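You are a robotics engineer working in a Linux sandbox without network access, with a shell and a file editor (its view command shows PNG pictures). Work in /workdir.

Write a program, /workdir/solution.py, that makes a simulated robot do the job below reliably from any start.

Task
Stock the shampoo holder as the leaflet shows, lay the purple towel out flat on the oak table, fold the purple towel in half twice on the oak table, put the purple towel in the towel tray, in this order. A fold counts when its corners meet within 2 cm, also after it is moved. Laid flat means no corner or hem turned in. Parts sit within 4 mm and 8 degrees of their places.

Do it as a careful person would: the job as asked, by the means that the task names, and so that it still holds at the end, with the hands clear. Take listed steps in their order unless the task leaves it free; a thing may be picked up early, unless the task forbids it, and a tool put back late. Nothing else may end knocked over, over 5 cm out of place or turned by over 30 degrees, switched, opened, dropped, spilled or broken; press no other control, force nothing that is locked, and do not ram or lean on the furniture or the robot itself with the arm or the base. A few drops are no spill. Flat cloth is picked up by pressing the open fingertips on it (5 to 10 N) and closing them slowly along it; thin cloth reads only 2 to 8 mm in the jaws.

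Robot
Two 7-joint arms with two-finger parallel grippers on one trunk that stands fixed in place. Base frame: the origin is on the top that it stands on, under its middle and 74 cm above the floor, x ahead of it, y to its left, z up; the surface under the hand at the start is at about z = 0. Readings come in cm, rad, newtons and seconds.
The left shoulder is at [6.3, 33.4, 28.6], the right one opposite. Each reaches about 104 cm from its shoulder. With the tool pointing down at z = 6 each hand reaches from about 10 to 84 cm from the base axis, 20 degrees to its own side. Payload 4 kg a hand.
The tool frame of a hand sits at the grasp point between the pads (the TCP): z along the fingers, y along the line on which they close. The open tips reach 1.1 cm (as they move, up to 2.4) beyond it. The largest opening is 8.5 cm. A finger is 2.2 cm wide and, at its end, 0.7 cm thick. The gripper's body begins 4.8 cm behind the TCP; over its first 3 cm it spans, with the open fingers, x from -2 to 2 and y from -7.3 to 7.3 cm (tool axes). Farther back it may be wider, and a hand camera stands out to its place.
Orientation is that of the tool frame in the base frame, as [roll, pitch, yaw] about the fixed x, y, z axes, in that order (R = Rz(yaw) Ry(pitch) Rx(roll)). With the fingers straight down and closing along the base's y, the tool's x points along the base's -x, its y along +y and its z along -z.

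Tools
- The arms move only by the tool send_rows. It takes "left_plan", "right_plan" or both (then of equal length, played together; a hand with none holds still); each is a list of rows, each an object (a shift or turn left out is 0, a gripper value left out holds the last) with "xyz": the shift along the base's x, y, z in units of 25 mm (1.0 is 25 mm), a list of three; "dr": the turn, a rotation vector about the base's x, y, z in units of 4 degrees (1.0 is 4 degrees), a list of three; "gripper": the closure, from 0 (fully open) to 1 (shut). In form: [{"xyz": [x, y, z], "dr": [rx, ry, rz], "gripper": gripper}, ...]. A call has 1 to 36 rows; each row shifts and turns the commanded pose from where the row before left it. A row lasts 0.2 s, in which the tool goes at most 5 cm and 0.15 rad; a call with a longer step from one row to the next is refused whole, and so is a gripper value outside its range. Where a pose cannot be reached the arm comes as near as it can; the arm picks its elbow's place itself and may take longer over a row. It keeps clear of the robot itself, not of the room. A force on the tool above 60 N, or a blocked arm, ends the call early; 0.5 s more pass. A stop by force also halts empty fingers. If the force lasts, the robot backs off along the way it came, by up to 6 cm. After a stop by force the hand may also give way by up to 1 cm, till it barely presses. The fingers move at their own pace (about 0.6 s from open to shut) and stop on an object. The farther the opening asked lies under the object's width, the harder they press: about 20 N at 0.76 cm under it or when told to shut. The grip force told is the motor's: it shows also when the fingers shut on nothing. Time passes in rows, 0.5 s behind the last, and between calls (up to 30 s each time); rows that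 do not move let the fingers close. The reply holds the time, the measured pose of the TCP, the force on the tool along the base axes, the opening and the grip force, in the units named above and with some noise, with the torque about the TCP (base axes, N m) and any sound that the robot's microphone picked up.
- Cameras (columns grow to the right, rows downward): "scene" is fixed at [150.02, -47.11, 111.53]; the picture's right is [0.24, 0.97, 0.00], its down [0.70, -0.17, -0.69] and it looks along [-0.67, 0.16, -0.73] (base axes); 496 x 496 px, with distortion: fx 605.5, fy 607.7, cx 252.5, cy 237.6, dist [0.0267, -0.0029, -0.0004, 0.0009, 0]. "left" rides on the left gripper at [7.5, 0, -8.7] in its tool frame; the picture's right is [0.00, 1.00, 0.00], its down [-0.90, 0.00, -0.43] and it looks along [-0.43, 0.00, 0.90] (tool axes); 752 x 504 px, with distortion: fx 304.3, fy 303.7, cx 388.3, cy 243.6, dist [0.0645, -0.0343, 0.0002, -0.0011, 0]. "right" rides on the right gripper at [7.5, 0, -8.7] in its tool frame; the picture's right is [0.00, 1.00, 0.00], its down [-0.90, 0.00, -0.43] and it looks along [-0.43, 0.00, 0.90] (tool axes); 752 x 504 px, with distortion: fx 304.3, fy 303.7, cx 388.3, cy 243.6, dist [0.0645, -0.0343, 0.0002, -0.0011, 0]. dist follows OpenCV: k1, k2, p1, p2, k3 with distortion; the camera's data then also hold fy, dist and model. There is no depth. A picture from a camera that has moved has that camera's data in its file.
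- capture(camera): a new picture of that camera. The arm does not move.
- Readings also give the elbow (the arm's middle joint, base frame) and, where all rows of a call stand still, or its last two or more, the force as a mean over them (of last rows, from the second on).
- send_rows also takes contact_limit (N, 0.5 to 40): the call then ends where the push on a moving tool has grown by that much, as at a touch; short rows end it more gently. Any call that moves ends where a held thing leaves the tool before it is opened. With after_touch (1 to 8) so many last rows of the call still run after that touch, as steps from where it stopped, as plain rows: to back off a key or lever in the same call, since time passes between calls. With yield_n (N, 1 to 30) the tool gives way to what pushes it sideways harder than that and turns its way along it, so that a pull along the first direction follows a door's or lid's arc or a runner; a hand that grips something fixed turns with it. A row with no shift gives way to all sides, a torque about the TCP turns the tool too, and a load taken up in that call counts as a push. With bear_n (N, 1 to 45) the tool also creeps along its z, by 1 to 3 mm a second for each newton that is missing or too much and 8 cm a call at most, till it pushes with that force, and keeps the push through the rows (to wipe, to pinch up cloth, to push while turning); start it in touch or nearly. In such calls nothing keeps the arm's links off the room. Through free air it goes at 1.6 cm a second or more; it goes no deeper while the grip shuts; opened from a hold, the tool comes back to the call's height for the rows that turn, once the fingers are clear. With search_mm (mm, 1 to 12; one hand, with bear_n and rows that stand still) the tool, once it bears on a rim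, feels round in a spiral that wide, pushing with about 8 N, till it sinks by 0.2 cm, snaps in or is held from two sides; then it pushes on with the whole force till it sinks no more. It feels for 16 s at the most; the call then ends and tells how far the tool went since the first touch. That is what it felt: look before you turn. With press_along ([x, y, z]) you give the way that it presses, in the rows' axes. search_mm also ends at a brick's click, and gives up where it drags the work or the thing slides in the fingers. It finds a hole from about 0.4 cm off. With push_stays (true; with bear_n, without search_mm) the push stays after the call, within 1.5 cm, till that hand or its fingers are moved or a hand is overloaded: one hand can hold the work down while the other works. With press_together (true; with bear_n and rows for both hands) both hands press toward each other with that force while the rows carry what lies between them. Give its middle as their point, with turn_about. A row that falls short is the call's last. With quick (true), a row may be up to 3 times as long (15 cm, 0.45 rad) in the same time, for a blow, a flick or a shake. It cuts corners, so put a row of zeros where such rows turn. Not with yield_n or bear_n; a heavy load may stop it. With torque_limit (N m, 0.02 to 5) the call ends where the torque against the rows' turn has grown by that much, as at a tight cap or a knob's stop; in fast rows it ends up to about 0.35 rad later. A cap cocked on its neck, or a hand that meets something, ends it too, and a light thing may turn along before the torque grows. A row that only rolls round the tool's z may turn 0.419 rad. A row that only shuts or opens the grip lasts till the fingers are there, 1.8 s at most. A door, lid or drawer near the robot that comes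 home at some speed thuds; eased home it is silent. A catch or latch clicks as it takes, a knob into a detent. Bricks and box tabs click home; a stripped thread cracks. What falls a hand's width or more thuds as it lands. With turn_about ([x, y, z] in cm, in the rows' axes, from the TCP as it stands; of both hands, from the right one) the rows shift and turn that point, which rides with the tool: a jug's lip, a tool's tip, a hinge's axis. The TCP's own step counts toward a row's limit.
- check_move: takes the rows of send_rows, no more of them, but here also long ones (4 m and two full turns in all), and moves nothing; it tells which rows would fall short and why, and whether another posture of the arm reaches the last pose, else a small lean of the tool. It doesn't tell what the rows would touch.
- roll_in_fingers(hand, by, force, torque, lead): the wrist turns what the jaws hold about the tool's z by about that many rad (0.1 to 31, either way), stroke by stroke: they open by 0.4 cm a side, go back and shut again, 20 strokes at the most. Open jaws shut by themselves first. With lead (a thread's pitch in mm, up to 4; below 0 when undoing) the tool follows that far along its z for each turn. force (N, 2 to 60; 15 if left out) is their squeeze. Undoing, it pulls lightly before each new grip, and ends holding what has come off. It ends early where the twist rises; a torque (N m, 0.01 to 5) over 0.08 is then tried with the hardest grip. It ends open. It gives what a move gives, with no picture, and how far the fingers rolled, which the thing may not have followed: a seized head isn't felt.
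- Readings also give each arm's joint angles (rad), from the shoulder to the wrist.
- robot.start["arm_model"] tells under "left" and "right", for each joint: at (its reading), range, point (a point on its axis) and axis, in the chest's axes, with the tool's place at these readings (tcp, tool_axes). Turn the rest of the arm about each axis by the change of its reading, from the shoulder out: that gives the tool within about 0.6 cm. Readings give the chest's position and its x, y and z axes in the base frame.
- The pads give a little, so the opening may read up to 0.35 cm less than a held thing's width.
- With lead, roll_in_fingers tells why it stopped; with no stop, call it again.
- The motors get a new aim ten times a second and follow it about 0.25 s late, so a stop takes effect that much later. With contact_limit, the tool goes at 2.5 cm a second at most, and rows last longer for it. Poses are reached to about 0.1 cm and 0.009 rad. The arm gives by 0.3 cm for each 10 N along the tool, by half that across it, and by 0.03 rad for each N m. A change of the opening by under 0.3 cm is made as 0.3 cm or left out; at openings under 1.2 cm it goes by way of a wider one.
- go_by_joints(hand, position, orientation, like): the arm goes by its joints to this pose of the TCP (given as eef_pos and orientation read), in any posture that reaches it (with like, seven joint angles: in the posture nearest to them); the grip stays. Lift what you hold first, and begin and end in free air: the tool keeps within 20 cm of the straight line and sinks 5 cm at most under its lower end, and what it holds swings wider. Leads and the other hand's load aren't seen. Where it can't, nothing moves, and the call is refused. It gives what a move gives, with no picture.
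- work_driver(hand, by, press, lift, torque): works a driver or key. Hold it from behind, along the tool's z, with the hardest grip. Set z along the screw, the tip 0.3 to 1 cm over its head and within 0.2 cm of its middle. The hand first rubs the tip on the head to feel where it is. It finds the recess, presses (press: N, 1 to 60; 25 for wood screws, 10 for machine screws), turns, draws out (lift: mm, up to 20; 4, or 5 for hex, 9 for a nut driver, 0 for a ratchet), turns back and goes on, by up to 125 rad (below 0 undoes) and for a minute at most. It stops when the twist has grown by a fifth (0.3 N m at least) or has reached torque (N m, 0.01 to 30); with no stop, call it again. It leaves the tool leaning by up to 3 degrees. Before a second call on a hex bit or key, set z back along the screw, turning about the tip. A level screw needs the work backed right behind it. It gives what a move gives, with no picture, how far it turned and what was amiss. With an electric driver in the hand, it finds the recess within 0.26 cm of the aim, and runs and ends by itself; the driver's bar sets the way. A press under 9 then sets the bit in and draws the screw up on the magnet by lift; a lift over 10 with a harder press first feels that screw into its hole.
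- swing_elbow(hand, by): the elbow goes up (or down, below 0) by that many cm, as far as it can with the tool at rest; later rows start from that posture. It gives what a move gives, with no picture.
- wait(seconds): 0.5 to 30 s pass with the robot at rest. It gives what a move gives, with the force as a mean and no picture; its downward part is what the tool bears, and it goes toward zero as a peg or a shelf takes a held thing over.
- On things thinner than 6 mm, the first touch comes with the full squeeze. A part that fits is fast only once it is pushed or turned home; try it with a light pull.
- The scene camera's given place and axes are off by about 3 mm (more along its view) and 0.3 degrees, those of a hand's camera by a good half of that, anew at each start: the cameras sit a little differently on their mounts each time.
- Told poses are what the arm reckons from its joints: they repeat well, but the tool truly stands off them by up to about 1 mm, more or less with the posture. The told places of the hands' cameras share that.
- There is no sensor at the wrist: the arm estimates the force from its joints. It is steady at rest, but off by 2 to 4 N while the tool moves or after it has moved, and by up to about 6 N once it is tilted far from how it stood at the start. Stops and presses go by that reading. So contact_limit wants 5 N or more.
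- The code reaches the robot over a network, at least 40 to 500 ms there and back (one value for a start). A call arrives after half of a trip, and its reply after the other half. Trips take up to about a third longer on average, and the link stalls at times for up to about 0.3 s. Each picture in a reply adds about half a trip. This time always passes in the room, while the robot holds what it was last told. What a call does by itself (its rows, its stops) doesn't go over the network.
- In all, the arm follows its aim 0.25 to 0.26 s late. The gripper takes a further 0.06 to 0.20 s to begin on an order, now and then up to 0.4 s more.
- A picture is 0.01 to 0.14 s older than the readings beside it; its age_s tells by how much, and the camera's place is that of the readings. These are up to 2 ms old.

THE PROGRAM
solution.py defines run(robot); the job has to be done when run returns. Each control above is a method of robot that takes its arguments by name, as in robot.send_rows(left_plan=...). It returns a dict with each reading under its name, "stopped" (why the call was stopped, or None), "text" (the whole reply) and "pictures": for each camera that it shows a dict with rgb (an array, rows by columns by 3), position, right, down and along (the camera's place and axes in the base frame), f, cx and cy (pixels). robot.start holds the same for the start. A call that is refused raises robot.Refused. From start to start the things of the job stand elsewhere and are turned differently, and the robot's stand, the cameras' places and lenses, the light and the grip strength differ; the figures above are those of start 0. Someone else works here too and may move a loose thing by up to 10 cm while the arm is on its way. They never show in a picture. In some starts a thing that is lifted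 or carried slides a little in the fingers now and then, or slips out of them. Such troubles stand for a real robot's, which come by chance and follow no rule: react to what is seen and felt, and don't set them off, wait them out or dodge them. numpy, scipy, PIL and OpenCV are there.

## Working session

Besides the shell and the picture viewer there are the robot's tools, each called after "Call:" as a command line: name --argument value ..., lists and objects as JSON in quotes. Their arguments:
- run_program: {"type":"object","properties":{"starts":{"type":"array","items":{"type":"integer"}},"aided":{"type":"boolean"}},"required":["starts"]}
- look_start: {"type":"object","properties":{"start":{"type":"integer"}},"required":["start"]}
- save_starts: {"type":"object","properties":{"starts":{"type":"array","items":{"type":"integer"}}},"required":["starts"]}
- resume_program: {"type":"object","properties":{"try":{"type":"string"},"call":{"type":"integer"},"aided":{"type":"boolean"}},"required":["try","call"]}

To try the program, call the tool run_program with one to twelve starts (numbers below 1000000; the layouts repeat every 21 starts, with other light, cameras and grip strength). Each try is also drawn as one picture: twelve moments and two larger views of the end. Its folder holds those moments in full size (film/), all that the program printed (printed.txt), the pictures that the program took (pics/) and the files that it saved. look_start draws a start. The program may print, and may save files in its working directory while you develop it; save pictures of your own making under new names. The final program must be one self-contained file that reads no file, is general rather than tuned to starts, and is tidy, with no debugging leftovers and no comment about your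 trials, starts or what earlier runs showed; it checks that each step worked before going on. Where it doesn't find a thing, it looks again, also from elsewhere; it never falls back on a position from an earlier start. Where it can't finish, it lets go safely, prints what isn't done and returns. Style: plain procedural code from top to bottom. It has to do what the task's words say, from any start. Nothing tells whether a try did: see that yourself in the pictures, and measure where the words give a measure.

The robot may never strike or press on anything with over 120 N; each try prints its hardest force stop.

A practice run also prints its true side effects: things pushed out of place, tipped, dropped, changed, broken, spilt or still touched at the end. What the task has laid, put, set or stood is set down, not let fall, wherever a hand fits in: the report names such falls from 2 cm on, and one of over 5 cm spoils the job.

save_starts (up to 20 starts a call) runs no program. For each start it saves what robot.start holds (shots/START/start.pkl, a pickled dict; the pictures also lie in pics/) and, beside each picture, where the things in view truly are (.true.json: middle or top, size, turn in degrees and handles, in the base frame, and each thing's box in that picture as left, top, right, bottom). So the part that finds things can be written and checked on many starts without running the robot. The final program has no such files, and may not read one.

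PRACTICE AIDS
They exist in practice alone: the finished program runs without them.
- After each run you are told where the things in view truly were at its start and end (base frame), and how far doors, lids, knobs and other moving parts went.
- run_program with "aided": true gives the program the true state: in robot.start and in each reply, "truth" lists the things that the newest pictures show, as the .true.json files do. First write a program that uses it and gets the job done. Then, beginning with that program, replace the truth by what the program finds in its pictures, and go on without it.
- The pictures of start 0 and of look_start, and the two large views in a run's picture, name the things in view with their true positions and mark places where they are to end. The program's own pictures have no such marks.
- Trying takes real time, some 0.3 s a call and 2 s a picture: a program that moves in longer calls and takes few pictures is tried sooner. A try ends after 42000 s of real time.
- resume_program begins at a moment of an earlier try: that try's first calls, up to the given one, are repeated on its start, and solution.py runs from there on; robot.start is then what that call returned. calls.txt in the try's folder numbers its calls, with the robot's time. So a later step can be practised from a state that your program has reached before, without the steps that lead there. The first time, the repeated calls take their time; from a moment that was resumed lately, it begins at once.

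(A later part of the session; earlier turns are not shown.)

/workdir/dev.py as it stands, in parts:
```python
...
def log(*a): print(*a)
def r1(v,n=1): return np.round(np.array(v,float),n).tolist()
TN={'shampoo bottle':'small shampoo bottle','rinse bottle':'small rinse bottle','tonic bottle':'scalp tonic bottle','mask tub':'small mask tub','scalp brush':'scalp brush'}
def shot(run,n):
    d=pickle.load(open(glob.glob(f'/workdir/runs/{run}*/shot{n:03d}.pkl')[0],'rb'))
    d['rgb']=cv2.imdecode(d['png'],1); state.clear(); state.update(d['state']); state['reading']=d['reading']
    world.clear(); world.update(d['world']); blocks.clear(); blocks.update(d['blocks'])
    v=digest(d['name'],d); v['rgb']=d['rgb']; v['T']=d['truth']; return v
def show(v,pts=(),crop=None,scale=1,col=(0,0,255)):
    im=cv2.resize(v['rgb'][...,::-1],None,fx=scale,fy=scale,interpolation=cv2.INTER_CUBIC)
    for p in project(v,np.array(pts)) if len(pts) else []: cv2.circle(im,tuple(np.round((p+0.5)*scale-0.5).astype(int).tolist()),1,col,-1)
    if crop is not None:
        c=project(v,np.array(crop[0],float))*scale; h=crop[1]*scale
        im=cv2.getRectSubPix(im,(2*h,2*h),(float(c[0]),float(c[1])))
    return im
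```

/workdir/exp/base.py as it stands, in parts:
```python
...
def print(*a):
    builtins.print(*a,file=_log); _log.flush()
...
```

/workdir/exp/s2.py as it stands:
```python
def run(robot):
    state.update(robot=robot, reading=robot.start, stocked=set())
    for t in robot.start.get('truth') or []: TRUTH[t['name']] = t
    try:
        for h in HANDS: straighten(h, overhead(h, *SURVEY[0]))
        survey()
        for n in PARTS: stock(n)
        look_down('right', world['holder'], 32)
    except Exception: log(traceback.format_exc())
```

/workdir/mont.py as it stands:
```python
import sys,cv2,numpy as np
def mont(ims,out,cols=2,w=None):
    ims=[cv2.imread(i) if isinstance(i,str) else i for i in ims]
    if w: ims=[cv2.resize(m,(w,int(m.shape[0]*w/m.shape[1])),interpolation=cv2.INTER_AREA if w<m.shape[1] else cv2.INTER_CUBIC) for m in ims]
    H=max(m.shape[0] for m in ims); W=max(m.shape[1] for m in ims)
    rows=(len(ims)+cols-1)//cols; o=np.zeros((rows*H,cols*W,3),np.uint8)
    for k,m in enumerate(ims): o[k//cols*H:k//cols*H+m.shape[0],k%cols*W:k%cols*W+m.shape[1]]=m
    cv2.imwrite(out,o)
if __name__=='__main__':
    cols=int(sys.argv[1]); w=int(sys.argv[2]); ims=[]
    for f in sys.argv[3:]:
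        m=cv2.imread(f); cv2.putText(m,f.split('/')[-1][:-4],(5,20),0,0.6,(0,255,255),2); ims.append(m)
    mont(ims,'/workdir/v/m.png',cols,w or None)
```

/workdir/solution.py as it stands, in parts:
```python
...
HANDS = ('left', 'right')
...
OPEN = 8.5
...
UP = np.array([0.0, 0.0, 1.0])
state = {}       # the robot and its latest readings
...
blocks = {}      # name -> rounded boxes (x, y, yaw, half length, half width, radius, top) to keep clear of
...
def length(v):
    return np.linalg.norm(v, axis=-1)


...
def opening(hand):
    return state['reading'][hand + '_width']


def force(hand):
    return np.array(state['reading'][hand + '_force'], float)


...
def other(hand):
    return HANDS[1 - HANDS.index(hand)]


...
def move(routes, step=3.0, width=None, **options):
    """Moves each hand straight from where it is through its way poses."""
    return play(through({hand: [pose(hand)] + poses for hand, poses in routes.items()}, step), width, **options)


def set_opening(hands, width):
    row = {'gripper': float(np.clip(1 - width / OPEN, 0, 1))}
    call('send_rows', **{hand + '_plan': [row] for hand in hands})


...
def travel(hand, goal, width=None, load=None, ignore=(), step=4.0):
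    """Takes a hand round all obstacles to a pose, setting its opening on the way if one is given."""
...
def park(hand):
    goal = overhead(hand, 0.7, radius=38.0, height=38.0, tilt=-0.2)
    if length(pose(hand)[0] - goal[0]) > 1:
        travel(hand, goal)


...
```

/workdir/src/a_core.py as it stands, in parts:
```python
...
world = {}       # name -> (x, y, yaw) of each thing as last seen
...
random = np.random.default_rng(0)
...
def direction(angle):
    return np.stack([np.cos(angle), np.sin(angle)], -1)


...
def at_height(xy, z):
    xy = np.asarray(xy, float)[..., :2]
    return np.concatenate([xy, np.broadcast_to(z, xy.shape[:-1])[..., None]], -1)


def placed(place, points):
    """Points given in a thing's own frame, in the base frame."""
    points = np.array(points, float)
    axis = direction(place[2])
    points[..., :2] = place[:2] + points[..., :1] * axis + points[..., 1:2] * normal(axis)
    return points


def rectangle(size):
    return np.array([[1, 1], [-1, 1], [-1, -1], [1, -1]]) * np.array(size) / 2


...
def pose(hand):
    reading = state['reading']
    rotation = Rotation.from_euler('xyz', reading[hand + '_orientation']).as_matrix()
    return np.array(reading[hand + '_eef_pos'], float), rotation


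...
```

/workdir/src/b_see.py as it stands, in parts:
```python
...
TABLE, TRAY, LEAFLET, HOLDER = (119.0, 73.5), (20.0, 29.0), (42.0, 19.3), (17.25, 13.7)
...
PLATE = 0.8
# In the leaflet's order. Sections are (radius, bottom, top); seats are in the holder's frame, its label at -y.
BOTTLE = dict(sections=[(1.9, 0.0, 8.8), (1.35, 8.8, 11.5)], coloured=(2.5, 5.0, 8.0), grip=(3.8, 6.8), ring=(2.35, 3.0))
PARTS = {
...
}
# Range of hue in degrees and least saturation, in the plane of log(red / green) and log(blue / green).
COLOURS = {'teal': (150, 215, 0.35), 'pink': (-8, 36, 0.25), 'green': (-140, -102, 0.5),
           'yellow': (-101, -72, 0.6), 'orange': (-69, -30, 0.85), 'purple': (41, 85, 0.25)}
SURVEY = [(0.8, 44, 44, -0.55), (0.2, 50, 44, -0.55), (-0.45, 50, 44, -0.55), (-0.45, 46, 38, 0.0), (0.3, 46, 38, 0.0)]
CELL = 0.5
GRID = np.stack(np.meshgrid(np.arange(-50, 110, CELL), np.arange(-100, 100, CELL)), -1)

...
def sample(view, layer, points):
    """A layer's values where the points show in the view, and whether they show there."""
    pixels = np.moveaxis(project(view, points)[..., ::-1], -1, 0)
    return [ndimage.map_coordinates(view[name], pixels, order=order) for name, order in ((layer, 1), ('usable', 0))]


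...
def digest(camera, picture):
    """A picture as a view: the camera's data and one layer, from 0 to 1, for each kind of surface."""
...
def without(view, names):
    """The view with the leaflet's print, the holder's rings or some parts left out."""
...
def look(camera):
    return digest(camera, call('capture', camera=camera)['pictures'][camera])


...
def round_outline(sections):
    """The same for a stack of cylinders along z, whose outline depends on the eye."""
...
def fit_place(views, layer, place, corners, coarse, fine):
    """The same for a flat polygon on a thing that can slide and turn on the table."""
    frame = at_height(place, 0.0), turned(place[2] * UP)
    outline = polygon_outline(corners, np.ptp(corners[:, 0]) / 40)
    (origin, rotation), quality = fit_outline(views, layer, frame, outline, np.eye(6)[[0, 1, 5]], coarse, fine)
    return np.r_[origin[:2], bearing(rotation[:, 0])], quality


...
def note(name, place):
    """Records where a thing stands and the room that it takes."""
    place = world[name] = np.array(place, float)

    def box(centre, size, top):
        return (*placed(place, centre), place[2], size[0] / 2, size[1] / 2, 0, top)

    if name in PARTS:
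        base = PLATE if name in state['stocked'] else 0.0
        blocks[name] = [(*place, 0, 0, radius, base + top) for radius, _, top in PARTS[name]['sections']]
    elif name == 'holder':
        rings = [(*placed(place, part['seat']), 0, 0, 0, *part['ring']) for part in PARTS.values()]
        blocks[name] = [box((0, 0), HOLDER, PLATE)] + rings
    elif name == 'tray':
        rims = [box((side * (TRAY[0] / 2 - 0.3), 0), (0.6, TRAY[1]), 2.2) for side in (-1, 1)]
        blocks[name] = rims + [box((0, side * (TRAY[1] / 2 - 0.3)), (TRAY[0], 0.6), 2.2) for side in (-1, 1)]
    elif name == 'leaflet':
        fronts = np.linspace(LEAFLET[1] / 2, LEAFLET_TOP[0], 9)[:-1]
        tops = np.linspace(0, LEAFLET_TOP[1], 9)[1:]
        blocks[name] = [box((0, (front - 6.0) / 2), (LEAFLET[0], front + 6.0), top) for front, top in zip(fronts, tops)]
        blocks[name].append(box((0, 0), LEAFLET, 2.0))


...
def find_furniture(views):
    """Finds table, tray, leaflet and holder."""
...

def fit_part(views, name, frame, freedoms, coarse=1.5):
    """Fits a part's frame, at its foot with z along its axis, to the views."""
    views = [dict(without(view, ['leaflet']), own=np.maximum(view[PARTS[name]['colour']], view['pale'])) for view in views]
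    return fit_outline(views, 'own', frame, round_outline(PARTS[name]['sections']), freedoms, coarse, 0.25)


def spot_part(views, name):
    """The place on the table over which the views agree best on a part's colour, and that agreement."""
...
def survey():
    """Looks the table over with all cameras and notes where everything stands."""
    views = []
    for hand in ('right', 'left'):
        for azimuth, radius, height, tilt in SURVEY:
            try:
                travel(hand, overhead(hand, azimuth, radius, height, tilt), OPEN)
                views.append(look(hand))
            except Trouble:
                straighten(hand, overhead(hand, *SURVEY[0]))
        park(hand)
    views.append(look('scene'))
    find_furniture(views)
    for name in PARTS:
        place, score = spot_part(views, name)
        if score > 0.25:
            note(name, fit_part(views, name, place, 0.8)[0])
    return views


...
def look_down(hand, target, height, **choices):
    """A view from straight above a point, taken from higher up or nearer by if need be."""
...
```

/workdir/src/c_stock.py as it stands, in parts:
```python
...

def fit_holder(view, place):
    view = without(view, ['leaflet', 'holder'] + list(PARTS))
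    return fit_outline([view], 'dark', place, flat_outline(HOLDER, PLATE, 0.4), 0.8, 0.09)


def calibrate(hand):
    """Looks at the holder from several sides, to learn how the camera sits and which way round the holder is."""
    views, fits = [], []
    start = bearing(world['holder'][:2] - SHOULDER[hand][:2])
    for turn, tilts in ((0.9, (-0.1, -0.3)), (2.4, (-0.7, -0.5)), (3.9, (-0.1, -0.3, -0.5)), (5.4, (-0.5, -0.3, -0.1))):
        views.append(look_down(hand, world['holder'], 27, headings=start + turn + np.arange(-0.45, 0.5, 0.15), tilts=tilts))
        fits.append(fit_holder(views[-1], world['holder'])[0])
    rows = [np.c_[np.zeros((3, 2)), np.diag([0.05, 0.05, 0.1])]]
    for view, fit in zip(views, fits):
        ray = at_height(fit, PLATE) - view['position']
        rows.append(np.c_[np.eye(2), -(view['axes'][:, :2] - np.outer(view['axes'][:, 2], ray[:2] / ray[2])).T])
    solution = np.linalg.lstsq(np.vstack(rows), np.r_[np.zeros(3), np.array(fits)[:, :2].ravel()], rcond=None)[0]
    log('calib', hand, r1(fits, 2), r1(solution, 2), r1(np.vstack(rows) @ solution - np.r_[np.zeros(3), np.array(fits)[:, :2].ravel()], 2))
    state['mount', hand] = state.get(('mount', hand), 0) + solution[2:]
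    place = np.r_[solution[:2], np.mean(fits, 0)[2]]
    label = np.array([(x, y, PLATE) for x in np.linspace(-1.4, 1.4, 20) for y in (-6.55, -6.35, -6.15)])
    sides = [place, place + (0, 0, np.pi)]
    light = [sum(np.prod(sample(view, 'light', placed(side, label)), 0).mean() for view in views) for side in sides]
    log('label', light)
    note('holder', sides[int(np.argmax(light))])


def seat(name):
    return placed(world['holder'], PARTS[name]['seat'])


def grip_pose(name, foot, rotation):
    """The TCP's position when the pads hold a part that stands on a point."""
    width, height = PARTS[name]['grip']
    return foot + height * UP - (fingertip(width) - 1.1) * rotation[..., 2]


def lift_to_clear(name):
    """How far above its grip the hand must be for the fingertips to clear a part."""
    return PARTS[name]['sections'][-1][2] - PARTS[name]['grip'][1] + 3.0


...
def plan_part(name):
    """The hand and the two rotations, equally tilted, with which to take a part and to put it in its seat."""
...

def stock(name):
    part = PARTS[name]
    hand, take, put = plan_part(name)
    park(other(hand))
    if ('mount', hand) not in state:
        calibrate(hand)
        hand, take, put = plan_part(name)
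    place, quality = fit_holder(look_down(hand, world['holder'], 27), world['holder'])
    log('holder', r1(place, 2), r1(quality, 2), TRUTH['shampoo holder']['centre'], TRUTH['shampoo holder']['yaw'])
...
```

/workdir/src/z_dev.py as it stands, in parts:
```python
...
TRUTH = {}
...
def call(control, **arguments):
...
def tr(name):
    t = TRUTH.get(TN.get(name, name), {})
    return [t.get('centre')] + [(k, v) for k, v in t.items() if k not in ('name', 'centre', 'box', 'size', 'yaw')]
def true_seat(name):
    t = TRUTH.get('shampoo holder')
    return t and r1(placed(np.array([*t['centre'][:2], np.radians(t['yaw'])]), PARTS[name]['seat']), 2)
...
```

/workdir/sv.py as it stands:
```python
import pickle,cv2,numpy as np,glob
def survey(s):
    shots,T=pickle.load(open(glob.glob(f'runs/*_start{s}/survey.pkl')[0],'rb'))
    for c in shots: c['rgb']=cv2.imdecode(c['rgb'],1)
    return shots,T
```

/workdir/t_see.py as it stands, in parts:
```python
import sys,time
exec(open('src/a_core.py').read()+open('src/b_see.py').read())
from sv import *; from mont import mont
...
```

View /workdir/start0/pics/000_scene.png

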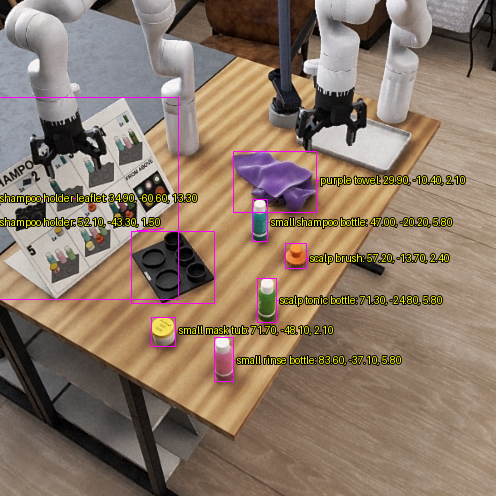

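```bash
cd /workdir; python3 - <<'E'
import re
s=open('src/b_see.py').read()
old=s[s.index("BOTTLE = dict("):s.index("# Range of hue")]
new='''BOTTLE = dict(sections=[(1.8, 0.25, 8.3), (1.37, 8.3, 11.2)], coloured=(2.5, 5.0, 8.0), grip=(3.75, 6.8), ring=(2.4, 3.0))
PARTS = {
    'shampoo bottle': dict(BOTTLE, colour='teal', seat=(-5.92, 3.58)),
    'rinse bottle': dict(BOTTLE, colour='pink', seat=(0.0, 3.58)),
    'tonic bottle': dict(BOTTLE, colour='green', seat=(5.92, 3.58)),
    'mask tub': dict(sections=[(2.3, 0.1, 3.1), (2.47, 3.1, 3.9)], coloured=(4.0,), grip=(4.9, 3.1), ring=(2.9, 2.2),
                     colour='yellow', seat=(-3.9, -2.88)),
    'scalp brush': dict(sections=[(2.55, 0.74, 1.34), (1.45, 1.34, 4.44)], coloured=(2.0, 4.0), grip=(3.0, 3.8), ring=(3.05, 2.2),
                        colour='orange', seat=(3.9, -2.88)),
}
'''
s=s.replace(old,new)
s=s.replace("blocks[name] = [(*place, 0, 0, radius, base + top) for radius, _, top in PARTS[name]['sections']]","blocks[name] = [(*place, 0, 0, radius + 0.1, base + top + 0.3) for radius, _, top in PARTS[name]['sections']]")
open('src/b_see.py','w').write(s)
E
sed -i '/^PLATE = 0.45/d' src/c_stock.py
cat > t_hand.py <<'E'
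exec(open('/workdir/dev.py').read())
RUNS=('020_start53','020_start54','020_start55','020_start56')
XY=np.eye(6)[:2]
def fh(view):
    view = without(view, ['leaflet', 'holder'] + list(PARTS))
    corners = at_height(rectangle(HOLDER), PLATE)
    place, quality = fit_place([view], 'dark', world['holder'], corners, 1.5, 0.4)
    return fit_place([view], 'shade', place, corners, 0.3, 0.2)[0], quality
ims=[]
for run in RUNS:
  for k,nm in enumerate(PARTS):
    v=shot(run,16+6*k); p,q=fh(v); t=v['T']['shampoo holder']; s=f"{run[-2:]} {nm[:5]} hold {r1(p[:2]-t['centre'][:2],2)} {r1((np.degrees(p[2])-t['yaw']+180)%360-180)} q{q:.2f}"
    v=shot(run,17+6*k); f,q=fit_part([v],nm,(at_height(world[nm],0),np.eye(3)),XY); t=v['T'][TN[nm]]; s+=f" nad {r1(f[0][:2]-t['centre'][:2],2)} q{q:.2f}"
    v=shot(run,18+6*k); g,q=fit_part([v],nm,f,XY); s+=f" pre {r1(g[0][:2]-f[0][:2],2)} q{q:.2f}"
    v=shot(run,19+6*k); P,R=pose(v['camera']); foot=R.T@(f[0]-P); foot[1]=0; held=(foot,R.T)
    for j in (19,20):
        v=shot(run,j+6*k); P,R=pose(v['camera']); fr=np.zeros((3,6)); fr[0,:3]=R[:,0]; fr[1,:3]=R[:,2]; fr[2,3:]=R[:,1]
        e=(P+R@held[0],R@held[1]); g,q=fit_part([v],nm,e,fr,0.8)
        s+=f" | {r1(((g[0]-e[0])@R)[[0,2]],2)} {np.degrees(Rotation.from_matrix(g[1]@e[1].T).as_rotvec()@R[:,1]):.1f} q{q:.2f}"
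        if run==RUNS[0]: ims.append(show(v,round_outline(PARTS[nm]['sections'])((v['position']-g[0])@g[1])[0]@g[1].T+g[0],crop=(P,150)))
    print(s)
mont(ims,'v/m.png',5,300)
E
python3 t_hand.py
```

```text
53 shamp hold [0.08, -0.04] 0.2 q0.80 nad [-0.04, -0.05] q0.67 pre [-0.04, 0.01] q0.64 | [-1.31, 2.96] 5.3 q0.36 | [-0.16, 0.88] -3.8 q0.73
53 rinse hold [-0.09, -0.05] 0.1 q0.83 nad [-0.03, 0.01] q0.66 pre [0.11, -0.03] q0.81 | [-0.54, 1.81] -5.3 q0.76 | [0.28, 0.08] -2.9 q0.86
53 tonic hold [-0.08, -0.07] 0.1 q0.82 nad [-0.13, -0.04] q0.50 pre [0.1, -0.01] q0.72 | [-1.79, 0.72] -26.1 q0.00 | [-0.53, 0.45] -3.5 q0.50
53 mask  hold [0.04, -0.12] 0.2 q0.78 nad [0.14, -0.17] q0.99 pre [-0.08, 0.07] q0.81 | [-0.53, 0.22] -2.1 q0.55 | [-0.73, 0.11] -7.4 q0.86
53 scalp hold [-0.08, -0.12] 0.2 q0.81 nad [0.03, -0.18] q0.82 pre [-0.03, 0.03] q0.67 | [0.0, -0.49] -7.2 q0.70 | [0.06, -0.59] -6.8 q0.58
54 shamp hold [0.04, 0.05] 0.0 q0.85 nad [0.01, 0.11] q0.90 pre [0.06, -0.04] q0.72 | [-0.67, 1.35] -3.5 q0.45 | [0.2, 0.49] 12.0 q0.82
54 rinse hold [0.05, 0.06] 0.0 q0.87 nad [0.07, 0.09] q0.82 pre [0.01, 0.01] q0.82 | [-0.05, 0.79] 5.5 q0.74 | [0.11, 0.33] 0.2 q0.87
54 tonic hold [0.04, 0.05] -0.0 q0.85 nad [0.09, 0.09] q0.60 pre [0.0, -0.0] q0.96 | [-0.06, -0.48] -3.1 q1.00 | [0.16, -0.31] -1.2 q0.97
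54 mask  hold [0.02, 0.06] 0.0 q0.82 nad [-0.0, 0.06] q0.96 pre [0.03, 0.06] q0.79 | [0.16, -0.17] 0.8 q0.60 | [0.17, -0.16] -2.4 q0.98
54 scalp hold [0.01, 0.05] -0.0 q0.85 nad [0.12, 0.06] q0.89 pre [-0.03, 0.01] q0.88 | [-0.04, 0.27] 1.8 q0.82 | [0.3, -0.33] 2.1 q0.29
55 shamp hold [-0.03, -0.06] -0.3 q0.61 nad [0.02, 0.07] q0.71 pre [0.09, -0.11] q0.53 | [-0.22, 1.12] 6.1 q0.25 | [-0.42, 0.54] -14.2 q0.18
55 rinse hold [0.04, -0.13] -0.3 q0.62 nad [0.09, -0.12] q0.75 pre [-0.19, 0.04] q0.89 | [-0.38, 1.78] -4.2 q0.75 | [0.52, 0.33] 12.3 q0.69
55 tonic hold [0.11, -0.09] -0.3 q0.59 nad [0.13, -0.17] q0.66 pre [-0.04, 0.09] q0.70 | [-0.93, 2.06] -6.3 q0.40 | [-0.16, 0.01] -9.0 q0.13
55 mask  hold [0.1, -0.08] -0.3 q0.59 nad [0.12, -0.11] q1.00 pre [-0.17, -0.03] q0.93 | [0.22, -0.11] -2.3 q1.00 | [0.32, -0.17] -1.8 q0.97
55 scalp hold [0.04, -0.13] -0.3 q0.59 nad [0.12, -0.11] q0.83 pre [-0.05, 0.04] q0.62 | [-0.33, 0.56] -1.6 q0.59 | [0.04, -1.2] -13.8 q0.51
56 shamp hold [0.13, 0.12] -0.6 q0.82 nad [0.12, 0.12] q0.70 pre [-0.04, -0.16] q0.62 | [-1.03, 3.56] -3.3 q0.58 | [0.13, 0.61] 3.3 q0.81
56 rinse hold [0.17, 0.04] -0.5 q0.77 nad [0.2, 0.12] q0.85 pre [-0.07, -0.12] q0.81 | [-0.66, 0.05] -10.0 q0.80 | [-0.21, 1.52] -2.9 q0.69
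56 tonic hold [0.2, 0.07] -0.6 q0.74 nad [-0.12, 0.01] q0.59 pre [0.17, 0.06] q0.54 | [-1.64, 1.75] -4.8 q0.64 | [-1.05, 2.92] -7.6 q0.45
56 mask  hold [0.18, 0.06] -0.5 q0.76 nad [0.11, 0.02] q1.00 pre [0.03, 0.01] q0.67 | [-1.15, 0.9] 23.6 q0.66 | [-0.11, 0.01] -6.7 q0.71
56 scalp hold [0.13, 0.08] -0.6 q0.71 nad [0.21, 0.16] q0.96 pre [0.08, -0.09] q0.92 | [0.04, -0.04] -2.5 q0.95 | [-0.1, -0.03] 0.2 q0.87
```

View /workdir/v/m.png

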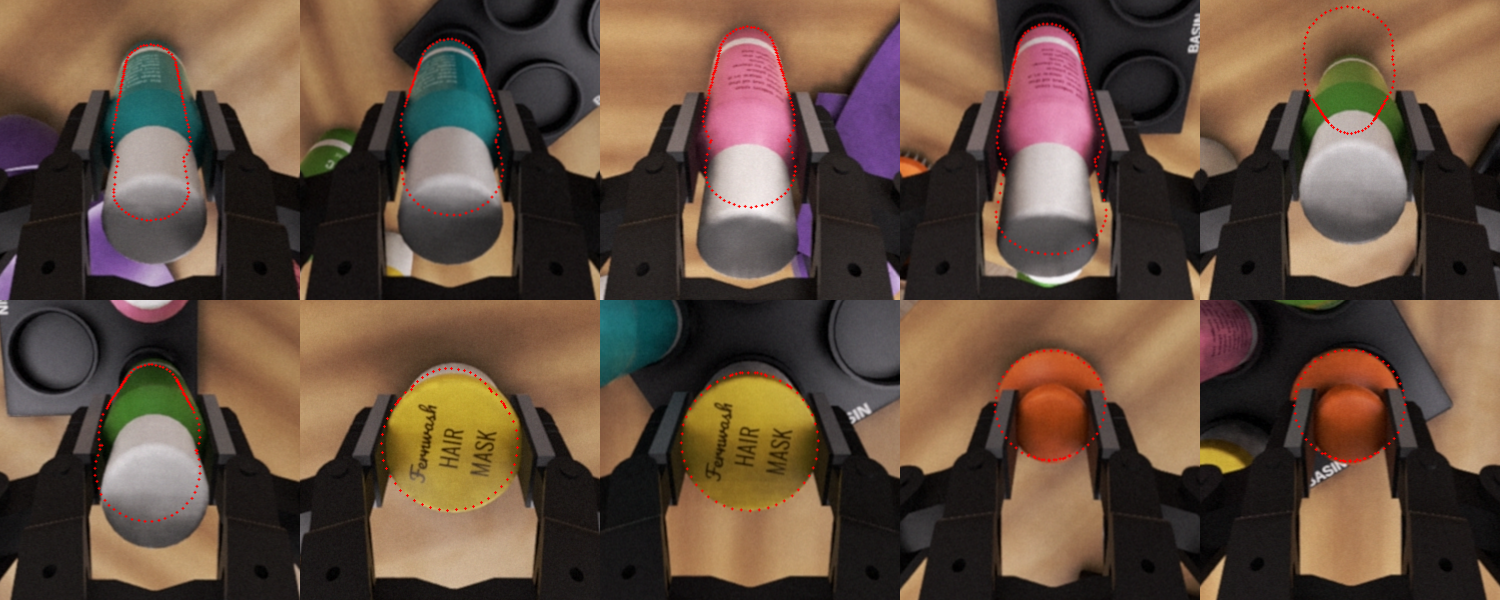

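```bash
cd /workdir; python3 - <<'E'
s=open('src/b_see.py').read()
s=s.replace("""            note(name, fit_part(views, name, place, 0.8)[0])
""","""            note(name, at_height(fit_part(views, name, upright(place), SLIDE, 1.0)[0][0], 0.0))
""")
s=s.replace("""CELL = 0.5
""","""SLIDE = np.eye(6)[:2]
CELL = 0.5
""")
s=s.replace("""def fit_part(views""","""def upright(place, height=0.0):
    return at_height(place, height), np.eye(3)


def fit_part(views""")
open('src/b_see.py','w').write(s)
s=open('src/c_stock.py').read()
a=s.index("def fit_holder"); b=s.index("def calibrate")
s=s[:a]+'''def fit_holder(view, place):
    view, corners = without(view, ['leaflet', 'holder'] + list(PARTS)), at_height(rectangle(HOLDER), PLATE)
    place, quality = fit_place([view], 'dark', place, corners, 1.5, 0.4)
    return fit_place([view], 'shade', place, corners, 0.3, 0.2)[0], quality


'''+s[b:]
s=s.replace("((0.9, (-0.1, -0.3)), (2.4, (-0.7, -0.5)), (3.9, (-0.1, -0.3, -0.5)), (5.4, (-0.5, -0.3, -0.1)))","((0.9, (-0.05, -0.25)), (2.4, (-0.45, -0.25)), (3.9, (-0.05, -0.25, -0.45)), (5.4, (-0.45, -0.25, -0.05)))")
s=s.replace("look_down(hand, world['holder'], 27, headings","look_down(hand, world['holder'], 29, headings")
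s=s[:s.index("def stock(name)")]+'''def rel(hand, name):
    call('check_move', left_plan=[{}])
    P, R = pose(hand)
    return r1((np.array(TRUTH[TN[name]]['centre']) - P) @ R, 2), opening(hand), tr(name)


def stock(name):
    part = PARTS[name]
    hand, take, put = plan_part(name)
    park(other(hand))
    if ('mount', hand) not in state:
        calibrate(hand)
    place, quality = fit_holder(look_down(hand, world['holder'], 29), world['holder'])
    log('holder', r1(place, 2), r1(quality, 2), TRUTH['shampoo holder']['centre'], TRUTH['shampoo holder']['yaw'])
    note('holder', place)
    for attempt in range(4):
        view = look_down(hand, world[name], part['sections'][-1][2] + 17)
        spot, score = spot_part([view], name)
        moved = length(np.array(tr(name)[0][:2]) - world[name][:2]) > 1
        if moved:
            log('MOVED before nadir', r1(world[name]), tr(name), r1(spot), score)
            note(name, at_height(tr(name)[0], 0.0))
            continue
        frame, quality = fit_part([view], name, upright(world[name]), SLIDE, 1.0)
        log('nadir', r1(frame[0], 2), r1(quality, 2), r1(spot), r1(score, 2), tr(name))
        note(name, frame[0])
        hand, take, put = plan_part(name)
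        width, rise = part['grip'][0], lift_to_clear(name)
        travel(hand, (grip_pose(name, at_height(world[name], rise), take), take), width + 3.0)
        frame, quality = fit_part([look(hand)], name, upright(world[name]), SLIDE, 1.0)
        log('pre', r1(frame[0], 2), r1(quality, 2), tr(name))
        if length(np.array(tr(name)[0][:2]) - world[name][:2]) > 1:
            log('MOVED before pre', r1(world[name]), tr(name))
            note(name, at_height(tr(name)[0], 0.0))
            continue
        move({hand: [(grip_pose(name, at_height(world[name], 0.0), take), take)]}, 1.5)
        log('down', rel(hand, name))
        if length(np.array(tr(name)[0][:2]) - world[name][:2]) > 1:
            log('MOVED before grip', r1(world[name]), tr(name))
            note(name, at_height(tr(name)[0], 0.0))
            move({hand: [(pose(hand)[0] + rise * UP, take)]}, 2.0)
            continue
        break
    set_opening([hand], width - 0.8)
    look(hand)
    first = rel(hand, name)
    log('grip', state['reading'][hand + '_finger_force'], first)
    foot = take.T @ (at_height(world[name], 0.0) - pose(hand)[0])
    foot[1] = 0
    load = np.array([(*(foot + height * take[2]), 0, radius) for radius, bottom, top in part['sections']
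                     for height in np.arange(bottom + 0.5, top, 1.5)])
    del blocks[name]
    move({hand: [(pose(hand)[0] + 4 * UP, take)]}, 1.5)
    above = 13.0 if 'bottle' in name else 5.0
    travel(hand, (at_height(seat(name), above) - put @ foot, put), load=load, step=3.0)
    move({hand: [(at_height(seat(name), part['ring'][1] + 1.0) - put @ foot, put)]}, 1.5)
    look(hand)
    second = rel(hand, name)
    log('hover', 'SLID' if length(np.array(first[0]) - second[0]) > 0.25 else '', r1(seat(name), 2), second, true_seat(name))
    move({hand: [(at_height(seat(name), PLATE - 0.6) - put @ foot, put)]}, 0.25, contact_limit=6)
    height = (pose(hand)[0] + put @ foot)[2]
    log('down', r1(height, 2), r1(force(hand)), rel(hand, name))
    if height > PLATE + 0.5:
        call('send_rows', **{hand + '_plan': [{}] * 3}, bear_n=9, search_mm=6, press_along=[0, 0, -1])
        log('SEARCH', r1(pose(hand)[0] + put @ foot, 2), r1(force(hand)), rel(hand, name))
    set_opening([hand], width + 1.6)
    move({hand: [(pose(hand)[0] + rise * UP, put)]}, 2.0)
    state['stocked'].add(name)
    note(name, (*seat(name), 0))
    look(hand)
    log('left', tr(name), true_seat(name))
'''
open('src/c_stock.py','w').write(s)
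s=open('exp/s2.py').read()
s=s.replace("        for n in PARTS: stock(n)\n","""        for n in PARTS:
            try: stock(n)
            except Trouble:
                log('TROUBLE', n, traceback.format_exc()[-200:], rel('left', n))
                for h in HANDS:
                    look(h); set_opening([h], OPEN); move({h: [(pose(h)[0] + 12 * UP, pose(h)[1])]})
                if n not in blocks: note(n, at_height(tr(n)[0], 0.0))
                look_down('right', world[n], 30)
""")
open('exp/s2.py','w').write(s)
E
cat > build.sh <<'E'
#!/bin/bash
cd /workdir; cat src/[a-e]_*.py src/z_dev.py "$@" > solution.py; python3 -m py_compile solution.py && wc -l solution.py
E
chmod +x build.sh; ./build.sh exp/s2.py
cat > t_sv.py <<'E'
exec(open('/workdir/dev.py').read())
from sv import survey as svd
for s in (42,43,23,45,46,47,48,49,50,51,52):
    sh,T=svd(s); V=[]; state.clear(); world.clear(); blocks.clear(); state['stocked']=set()
    for k,c in enumerate(sh):
        if k==0: continue
        if 'reading' in c: state['reading']=c['reading']
        V.append(digest(c['name'],c))
    t0=time.time(); find_furniture(V); o=f'{s}'
    for n,tn,per in (('table','oak table',180),('tray','towel tray',180),('leaflet','shampoo holder leaflet',360),('holder','shampoo holder',180)):
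        t=T[tn]; c=t.get('centre') or t.get('top'); o+=f" {n[:4]} {r1(world[n][:2]-c[:2])} {(np.degrees(world[n][2])-t['yaw']+90)%180-90:.1f}"
    for n in PARTS:
        p,sc=spot_part(V,n); f,q=fit_part(V,n,upright(p),SLIDE,1.0); o+=f" {length(f[0][:2]-T[TN[n]]['centre'][:2]):.1f}"
    print(o,round(time.time()-t0,1))
E
python3 t_sv.py
```

```text
864 solution.py
42 tabl [0.6, 0.3] 0.0 tray [0.6, -0.6] -0.2 leaf [-0.1, 0.2] 0.1 hold [0.0, 0.2] -0.5 0.2 0.3 0.3 0.1 1.6 3.2
43 tabl [0.9, -0.5] -0.5 tray [0.3, 0.4] 0.2 leaf [0.4, -0.7] 0.7 hold [-0.0, 0.3] -0.4 0.2 0.1 0.5 0.1 0.2 3.2
23 tabl [0.8, -1.0] -0.4 tray [0.3, 0.2] 0.1 leaf [0.3, -0.0] 0.6 hold [0.2, -0.2] 0.6 0.2 0.1 0.4 0.2 0.1 3.3
45 tabl [1.3, -0.0] -0.1 tray [0.9, -0.3] 0.1 leaf [0.2, -0.3] 0.5 hold [0.3, -0.2] -0.0 0.2 0.3 0.3 0.3 0.3 3.1
46 tabl [1.0, -0.1] -0.2 tray [0.8, -0.4] 0.2 leaf [0.0, -0.2] 0.1 hold [0.2, -0.2] -0.2 0.4 0.3 0.3 0.5 0.3 3.2
47 tabl [1.0, 0.2] -0.1 tray [0.3, -0.1] 0.1 leaf [0.3, 0.1] -0.1 hold [0.6, 0.2] -0.7 0.2 0.1 0.3 0.2 1.7 3.1
48 tabl [0.2, -0.4] 0.1 tray [-0.2, -0.2] -0.1 leaf [0.1, 0.1] 0.1 hold [-0.0, 0.1] 0.1 0.1 0.2 0.1 0.0 0.2 3.4
49 tabl [1.3, 0.2] -0.1 tray [0.5, 0.2] -0.0 leaf [0.3, 0.1] 0.3 hold [0.4, 0.5] -1.1 0.3 0.3 0.3 0.3 2.1 3.0
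50 tabl [0.7, -0.3] -0.1 tray [0.1, -0.0] -0.3 leaf [0.2, 0.1] 0.2 hold [0.2, 0.4] -0.3 0.2 0.2 0.2 0.4 0.2 3.4
51 tabl [0.6, -0.3] -0.1 tray [0.0, -0.1] -0.1 leaf [0.4, 0.1] -0.7 hold [0.2, -0.1] -0.4 0.1 0.2 0.1 0.3 0.0 3.3
52 tabl [0.5, -0.4] 0.0 tray [-0.2, 0.0] -0.3 leaf [-0.1, 0.1] 0.6 hold [-0.0, -0.1] 0.1 0.2 0.1 0.2 0.2 0.1 3.4
```

```bash
cd /workdir; cat > t_sv2.py <<'E'
exec(open('/workdir/dev.py').read())
from sv import survey as svd
ims=[]
for s in (42,43,23,45,46,47,48,49,50,51,52):
    sh,T=svd(s); V=[]; state.clear(); world.clear(); blocks.clear(); state['stocked']=set()
    for k,c in enumerate(sh):
        if k==0: continue
        if 'reading' in c: state['reading']=c['reading']
        V.append(digest(c['name'],c)); V[-1]['rgb']=c['rgb']
    find_furniture(V); o=f'{s}'
    for n in PARTS:
        p,sc=spot_part(V,n); f,q=fit_part(V,n,upright(p),SLIDE,1.0); c=T[TN[n]]['centre']; o+=f" | {length(p-c[:2]):.1f} {sc:.2f} {length(f[0][:2]-c[:2]):.1f}"
    print(o)
    if s in (42,49):
        for v in V:
            if sample(v,'orange',np.array([c]))[1][0]>0:
                ims.append(show(v,[c,f[0]+2.4*UP],crop=(c,30),scale=3)); w=dict(v,rgb=(255*np.dstack([v['orange'],v['pale'],v['oak']])).astype(np.uint8)); ims.append(show(w,crop=(c,30),scale=3))
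mont(ims,'v/m.png',8,180)
E
python3 t_sv2.py
```

```text
42 | 1.2 0.82 0.2 | 0.4 0.84 0.3 | 1.2 0.80 0.3 | 1.3 0.91 0.1 | 1.6 0.90 1.6
43 | 1.0 0.84 0.2 | 1.2 0.85 0.1 | 1.0 0.81 0.5 | 0.8 0.93 0.1 | 1.2 0.81 0.2
23 | 0.7 0.78 0.2 | 0.8 0.86 0.1 | 1.4 0.75 0.4 | 0.6 0.92 0.2 | 0.8 0.82 0.1
45 | 1.0 0.88 0.2 | 1.1 0.81 0.3 | 1.2 0.82 0.3 | 0.9 0.93 0.3 | 0.3 0.79 0.3
46 | 0.8 0.86 0.4 | 0.9 0.78 0.3 | 0.3 0.69 0.3 | 0.9 0.93 0.5 | 0.5 0.82 0.3
47 | 0.8 0.67 0.2 | 1.5 0.92 0.1 | 1.1 0.72 0.3 | 0.9 0.89 0.2 | 1.7 0.68 1.7
48 | 0.1 0.77 0.1 | 1.5 0.91 0.2 | 1.0 0.86 0.1 | 0.7 0.93 0.0 | 0.8 0.66 0.2
49 | 1.0 0.86 0.3 | 1.6 0.88 0.3 | 1.1 0.81 0.3 | 1.0 0.92 0.3 | 1.5 0.71 2.1
50 | 0.8 0.91 0.2 | 0.8 0.91 0.2 | 1.0 0.79 0.2 | 0.3 0.92 0.4 | 1.3 0.71 0.2
51 | 1.1 0.90 0.1 | 1.5 0.82 0.2 | 1.3 0.85 0.1 | 0.8 0.92 0.3 | 0.3 0.62 0.0
52 | 1.2 0.80 0.2 | 1.5 0.92 0.1 | 0.5 0.80 0.2 | 0.3 0.93 0.2 | 0.3 0.87 0.1
```

View /workdir/v/m.png

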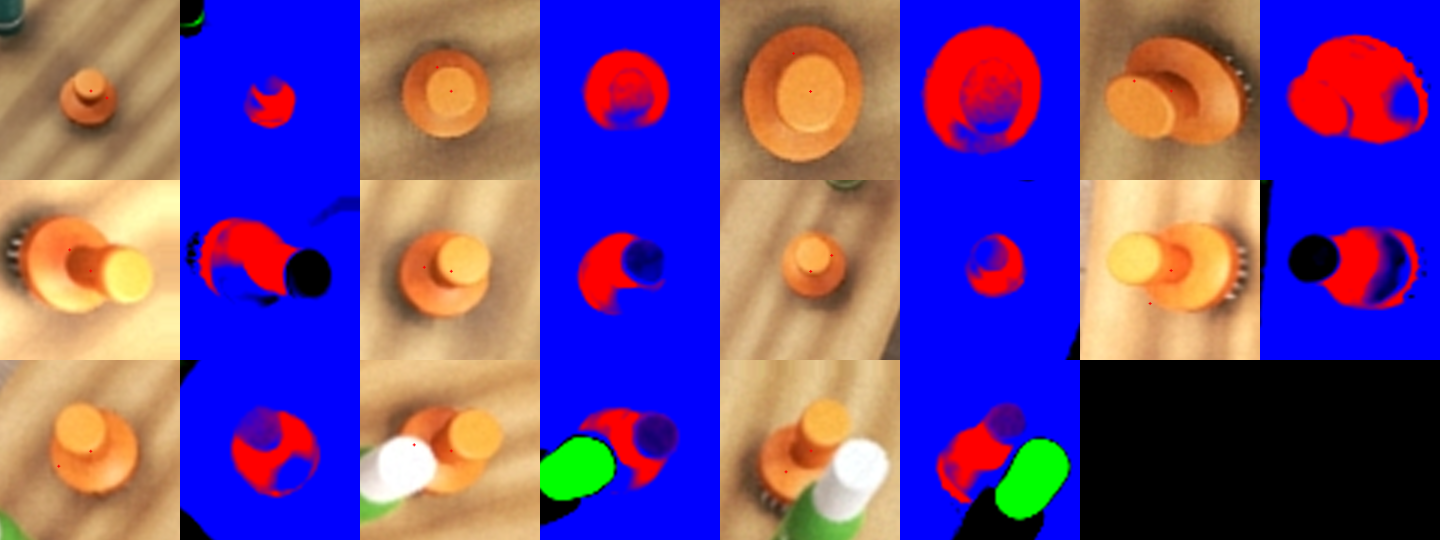

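```bash
cd /workdir; cat > t_or.py <<'E'
exec(open('/workdir/dev.py').read())
from sv import survey as svd
A=[];B=[];Y=[]
for s in (42,43,23,45,46,47,48,49,50,51,52):
    sh,T=svd(s); state.clear(); state['stocked']=set()
    for k,c in enumerate(sh):
        if k==0: continue
        if 'reading' in c: state['reading']=c['reading']
        v=digest(c['name'],c); rgb=cv2.GaussianBlur(np.asarray(c['rgb'],np.float32),(0,0),0.7)+6
        for i in range(3): v[i]=rgb[...,i]
        def get(P):
            o=np.array([sample(v,i,P)[0] for i in range(3)]).T; return o[sample(v,0,P)[1]>0]
        cb=np.array(T['scalp brush']['centre']); cy=np.array(T['small mask tub']['centre']); d=direction(np.linspace(0,6.28,12))
        A.append(get(np.vstack([at_height(cb[:2]+0.7*d,4.4),at_height(cb[:2]+1.7*d,1.6)])))
        Y.append(get(at_height(cy[:2]+1.8*d,4.0)))
        t=T['oak table']; P=at_height(placed(np.array([*(t.get('top') or t['centre'])[:2],np.radians(t['yaw'])]),random.uniform(-1,1,(300,2))*(55,33)),0.0)
        B.append(get(P))
im=np.full((800,1600,3),255,np.uint8)
for X,col in ((B,(200,120,0)),(A,(0,0,255)),(Y,(0,160,0))):
    X=np.concatenate(X); r,b=np.log(X[:,0]/X[:,1]),np.log(X[:,2]/X[:,1]); L=X.max(1); S=np.hypot(r,b)
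    for x,y in zip(r,b):
        if -0.3<x<1.6 and -1.8<y<0.1: cv2.circle(im,(int((x+0.3)*400),int((0.1-y)*400)),1,col,-1)
    for x,y in zip(L,S):
        if y<2: cv2.circle(im,(800+int(x*3),int(y*400)),1,col,-1)
for k in range(0,20,2): cv2.putText(im,f'{k/10}',(800,k*40+4),0,0.4,(0,0,0)); cv2.putText(im,f'{-k/10}',(0,k*40+44),0,0.4,(0,0,0)); cv2.putText(im,f'{k/10}',(120+k*40,795),0,0.4,(0,0,0))
cv2.imwrite('v/m.png',cv2.resize(im,None,fx=0.8,fy=0.8,interpolation=cv2.INTER_AREA))
E
python3 t_or.py
```

```text
(no output)
```

View /workdir/v/m.png

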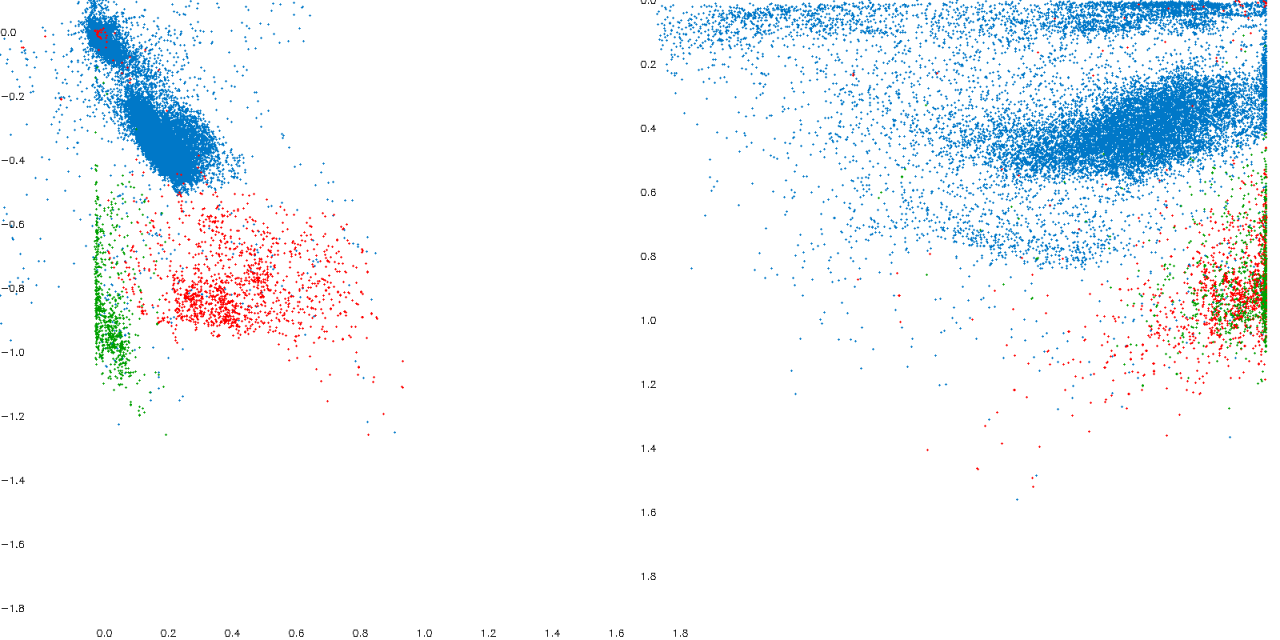

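```bash
cd /workdir; sed -i "s/'yellow': (-101, -72, 0.6), 'orange': (-69, -30, 0.85)/'yellow': (-101, -80, 0.55), 'orange': (-80, -30, 0.68)/" src/b_see.py; python3 t_sv2.py; python3 t_hand.py | cut -c1-95 | grep -E "mask|scalp"; ./build.sh exp/s2.py
```

```text
42 | 1.2 0.82 0.2 | 0.4 0.84 0.3 | 1.2 0.80 0.3 | 0.6 0.92 0.2 | 0.9 0.92 0.1
43 | 1.0 0.84 0.2 | 1.2 0.85 0.1 | 1.0 0.81 0.5 | 0.6 0.93 0.1 | 0.3 0.92 0.1
23 | 0.7 0.78 0.2 | 0.8 0.86 0.1 | 1.4 0.75 0.4 | 0.7 0.92 0.9 | 0.5 0.90 0.0
45 | 1.0 0.88 0.2 | 1.1 0.81 0.3 | 1.2 0.82 0.3 | 0.5 0.93 0.3 | 0.4 0.91 0.3
46 | 0.8 0.86 0.4 | 0.9 0.78 0.3 | 0.3 0.69 0.3 | 0.9 0.93 0.4 | 0.4 0.90 0.4
47 | 0.8 0.67 0.2 | 1.5 0.92 0.1 | 1.1 0.72 0.3 | 0.7 0.92 0.2 | 1.1 0.92 0.4
48 | 0.1 0.77 0.1 | 1.5 0.91 0.2 | 1.0 0.86 0.1 | 0.6 0.93 0.0 | 0.1 0.78 0.1
49 | 1.0 0.86 0.3 | 1.6 0.88 0.3 | 1.1 0.81 0.3 | 0.6 0.92 0.2 | 0.5 0.91 0.3
50 | 0.8 0.91 0.2 | 0.8 0.91 0.2 | 1.0 0.79 0.2 | 0.4 0.92 0.4 | 0.1 0.93 0.3
51 | 1.1 0.90 0.1 | 1.5 0.82 0.2 | 1.3 0.85 0.1 | 0.5 0.92 0.0 | 0.2 0.73 0.1
52 | 1.2 0.80 0.2 | 1.5 0.92 0.1 | 0.5 0.80 0.2 | 0.3 0.93 0.1 | 0.1 0.93 0.1
53 mask  hold [0.04, -0.12] 0.2 q0.78 nad [0.09, -0.15] q0.99 pre [-0.1, 0.07] q0.78 | [-0.13, 
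53 scalp hold [-0.08, -0.12] 0.2 q0.81 nad [0.14, -0.18] q0.82 pre [-0.03, 0.02] q0.82 | [0.06,
54 mask  hold [0.02, 0.06] 0.0 q0.82 nad [-0.05, 0.06] q0.93 pre [0.06, -0.02] q0.65 | [0.13, -
54 scalp hold [0.01, 0.05] -0.0 q0.85 nad [0.23, 0.05] q0.75 pre [-0.2, 0.0] q0.93 | [0.25, 0.1
55 mask  hold [0.1, -0.08] -0.3 q0.59 nad [0.09, -0.1] q0.99 pre [-0.2, -0.05] q0.88 | [0.18, -
55 scalp hold [0.04, -0.13] -0.3 q0.59 nad [0.16, -0.13] q0.94 pre [-0.0, 0.0] q0.76 | [-0.02, 
56 mask  hold [0.18, 0.06] -0.5 q0.76 nad [0.02, -0.01] q0.81 pre [0.21, -0.02] q0.51 | [-0.47,
56 scalp hold [0.13, 0.08] -0.6 q0.71 nad [0.32, 0.09] q0.61 pre [-0.06, -0.08] q0.88 | [0.05, 
864 solution.py
```

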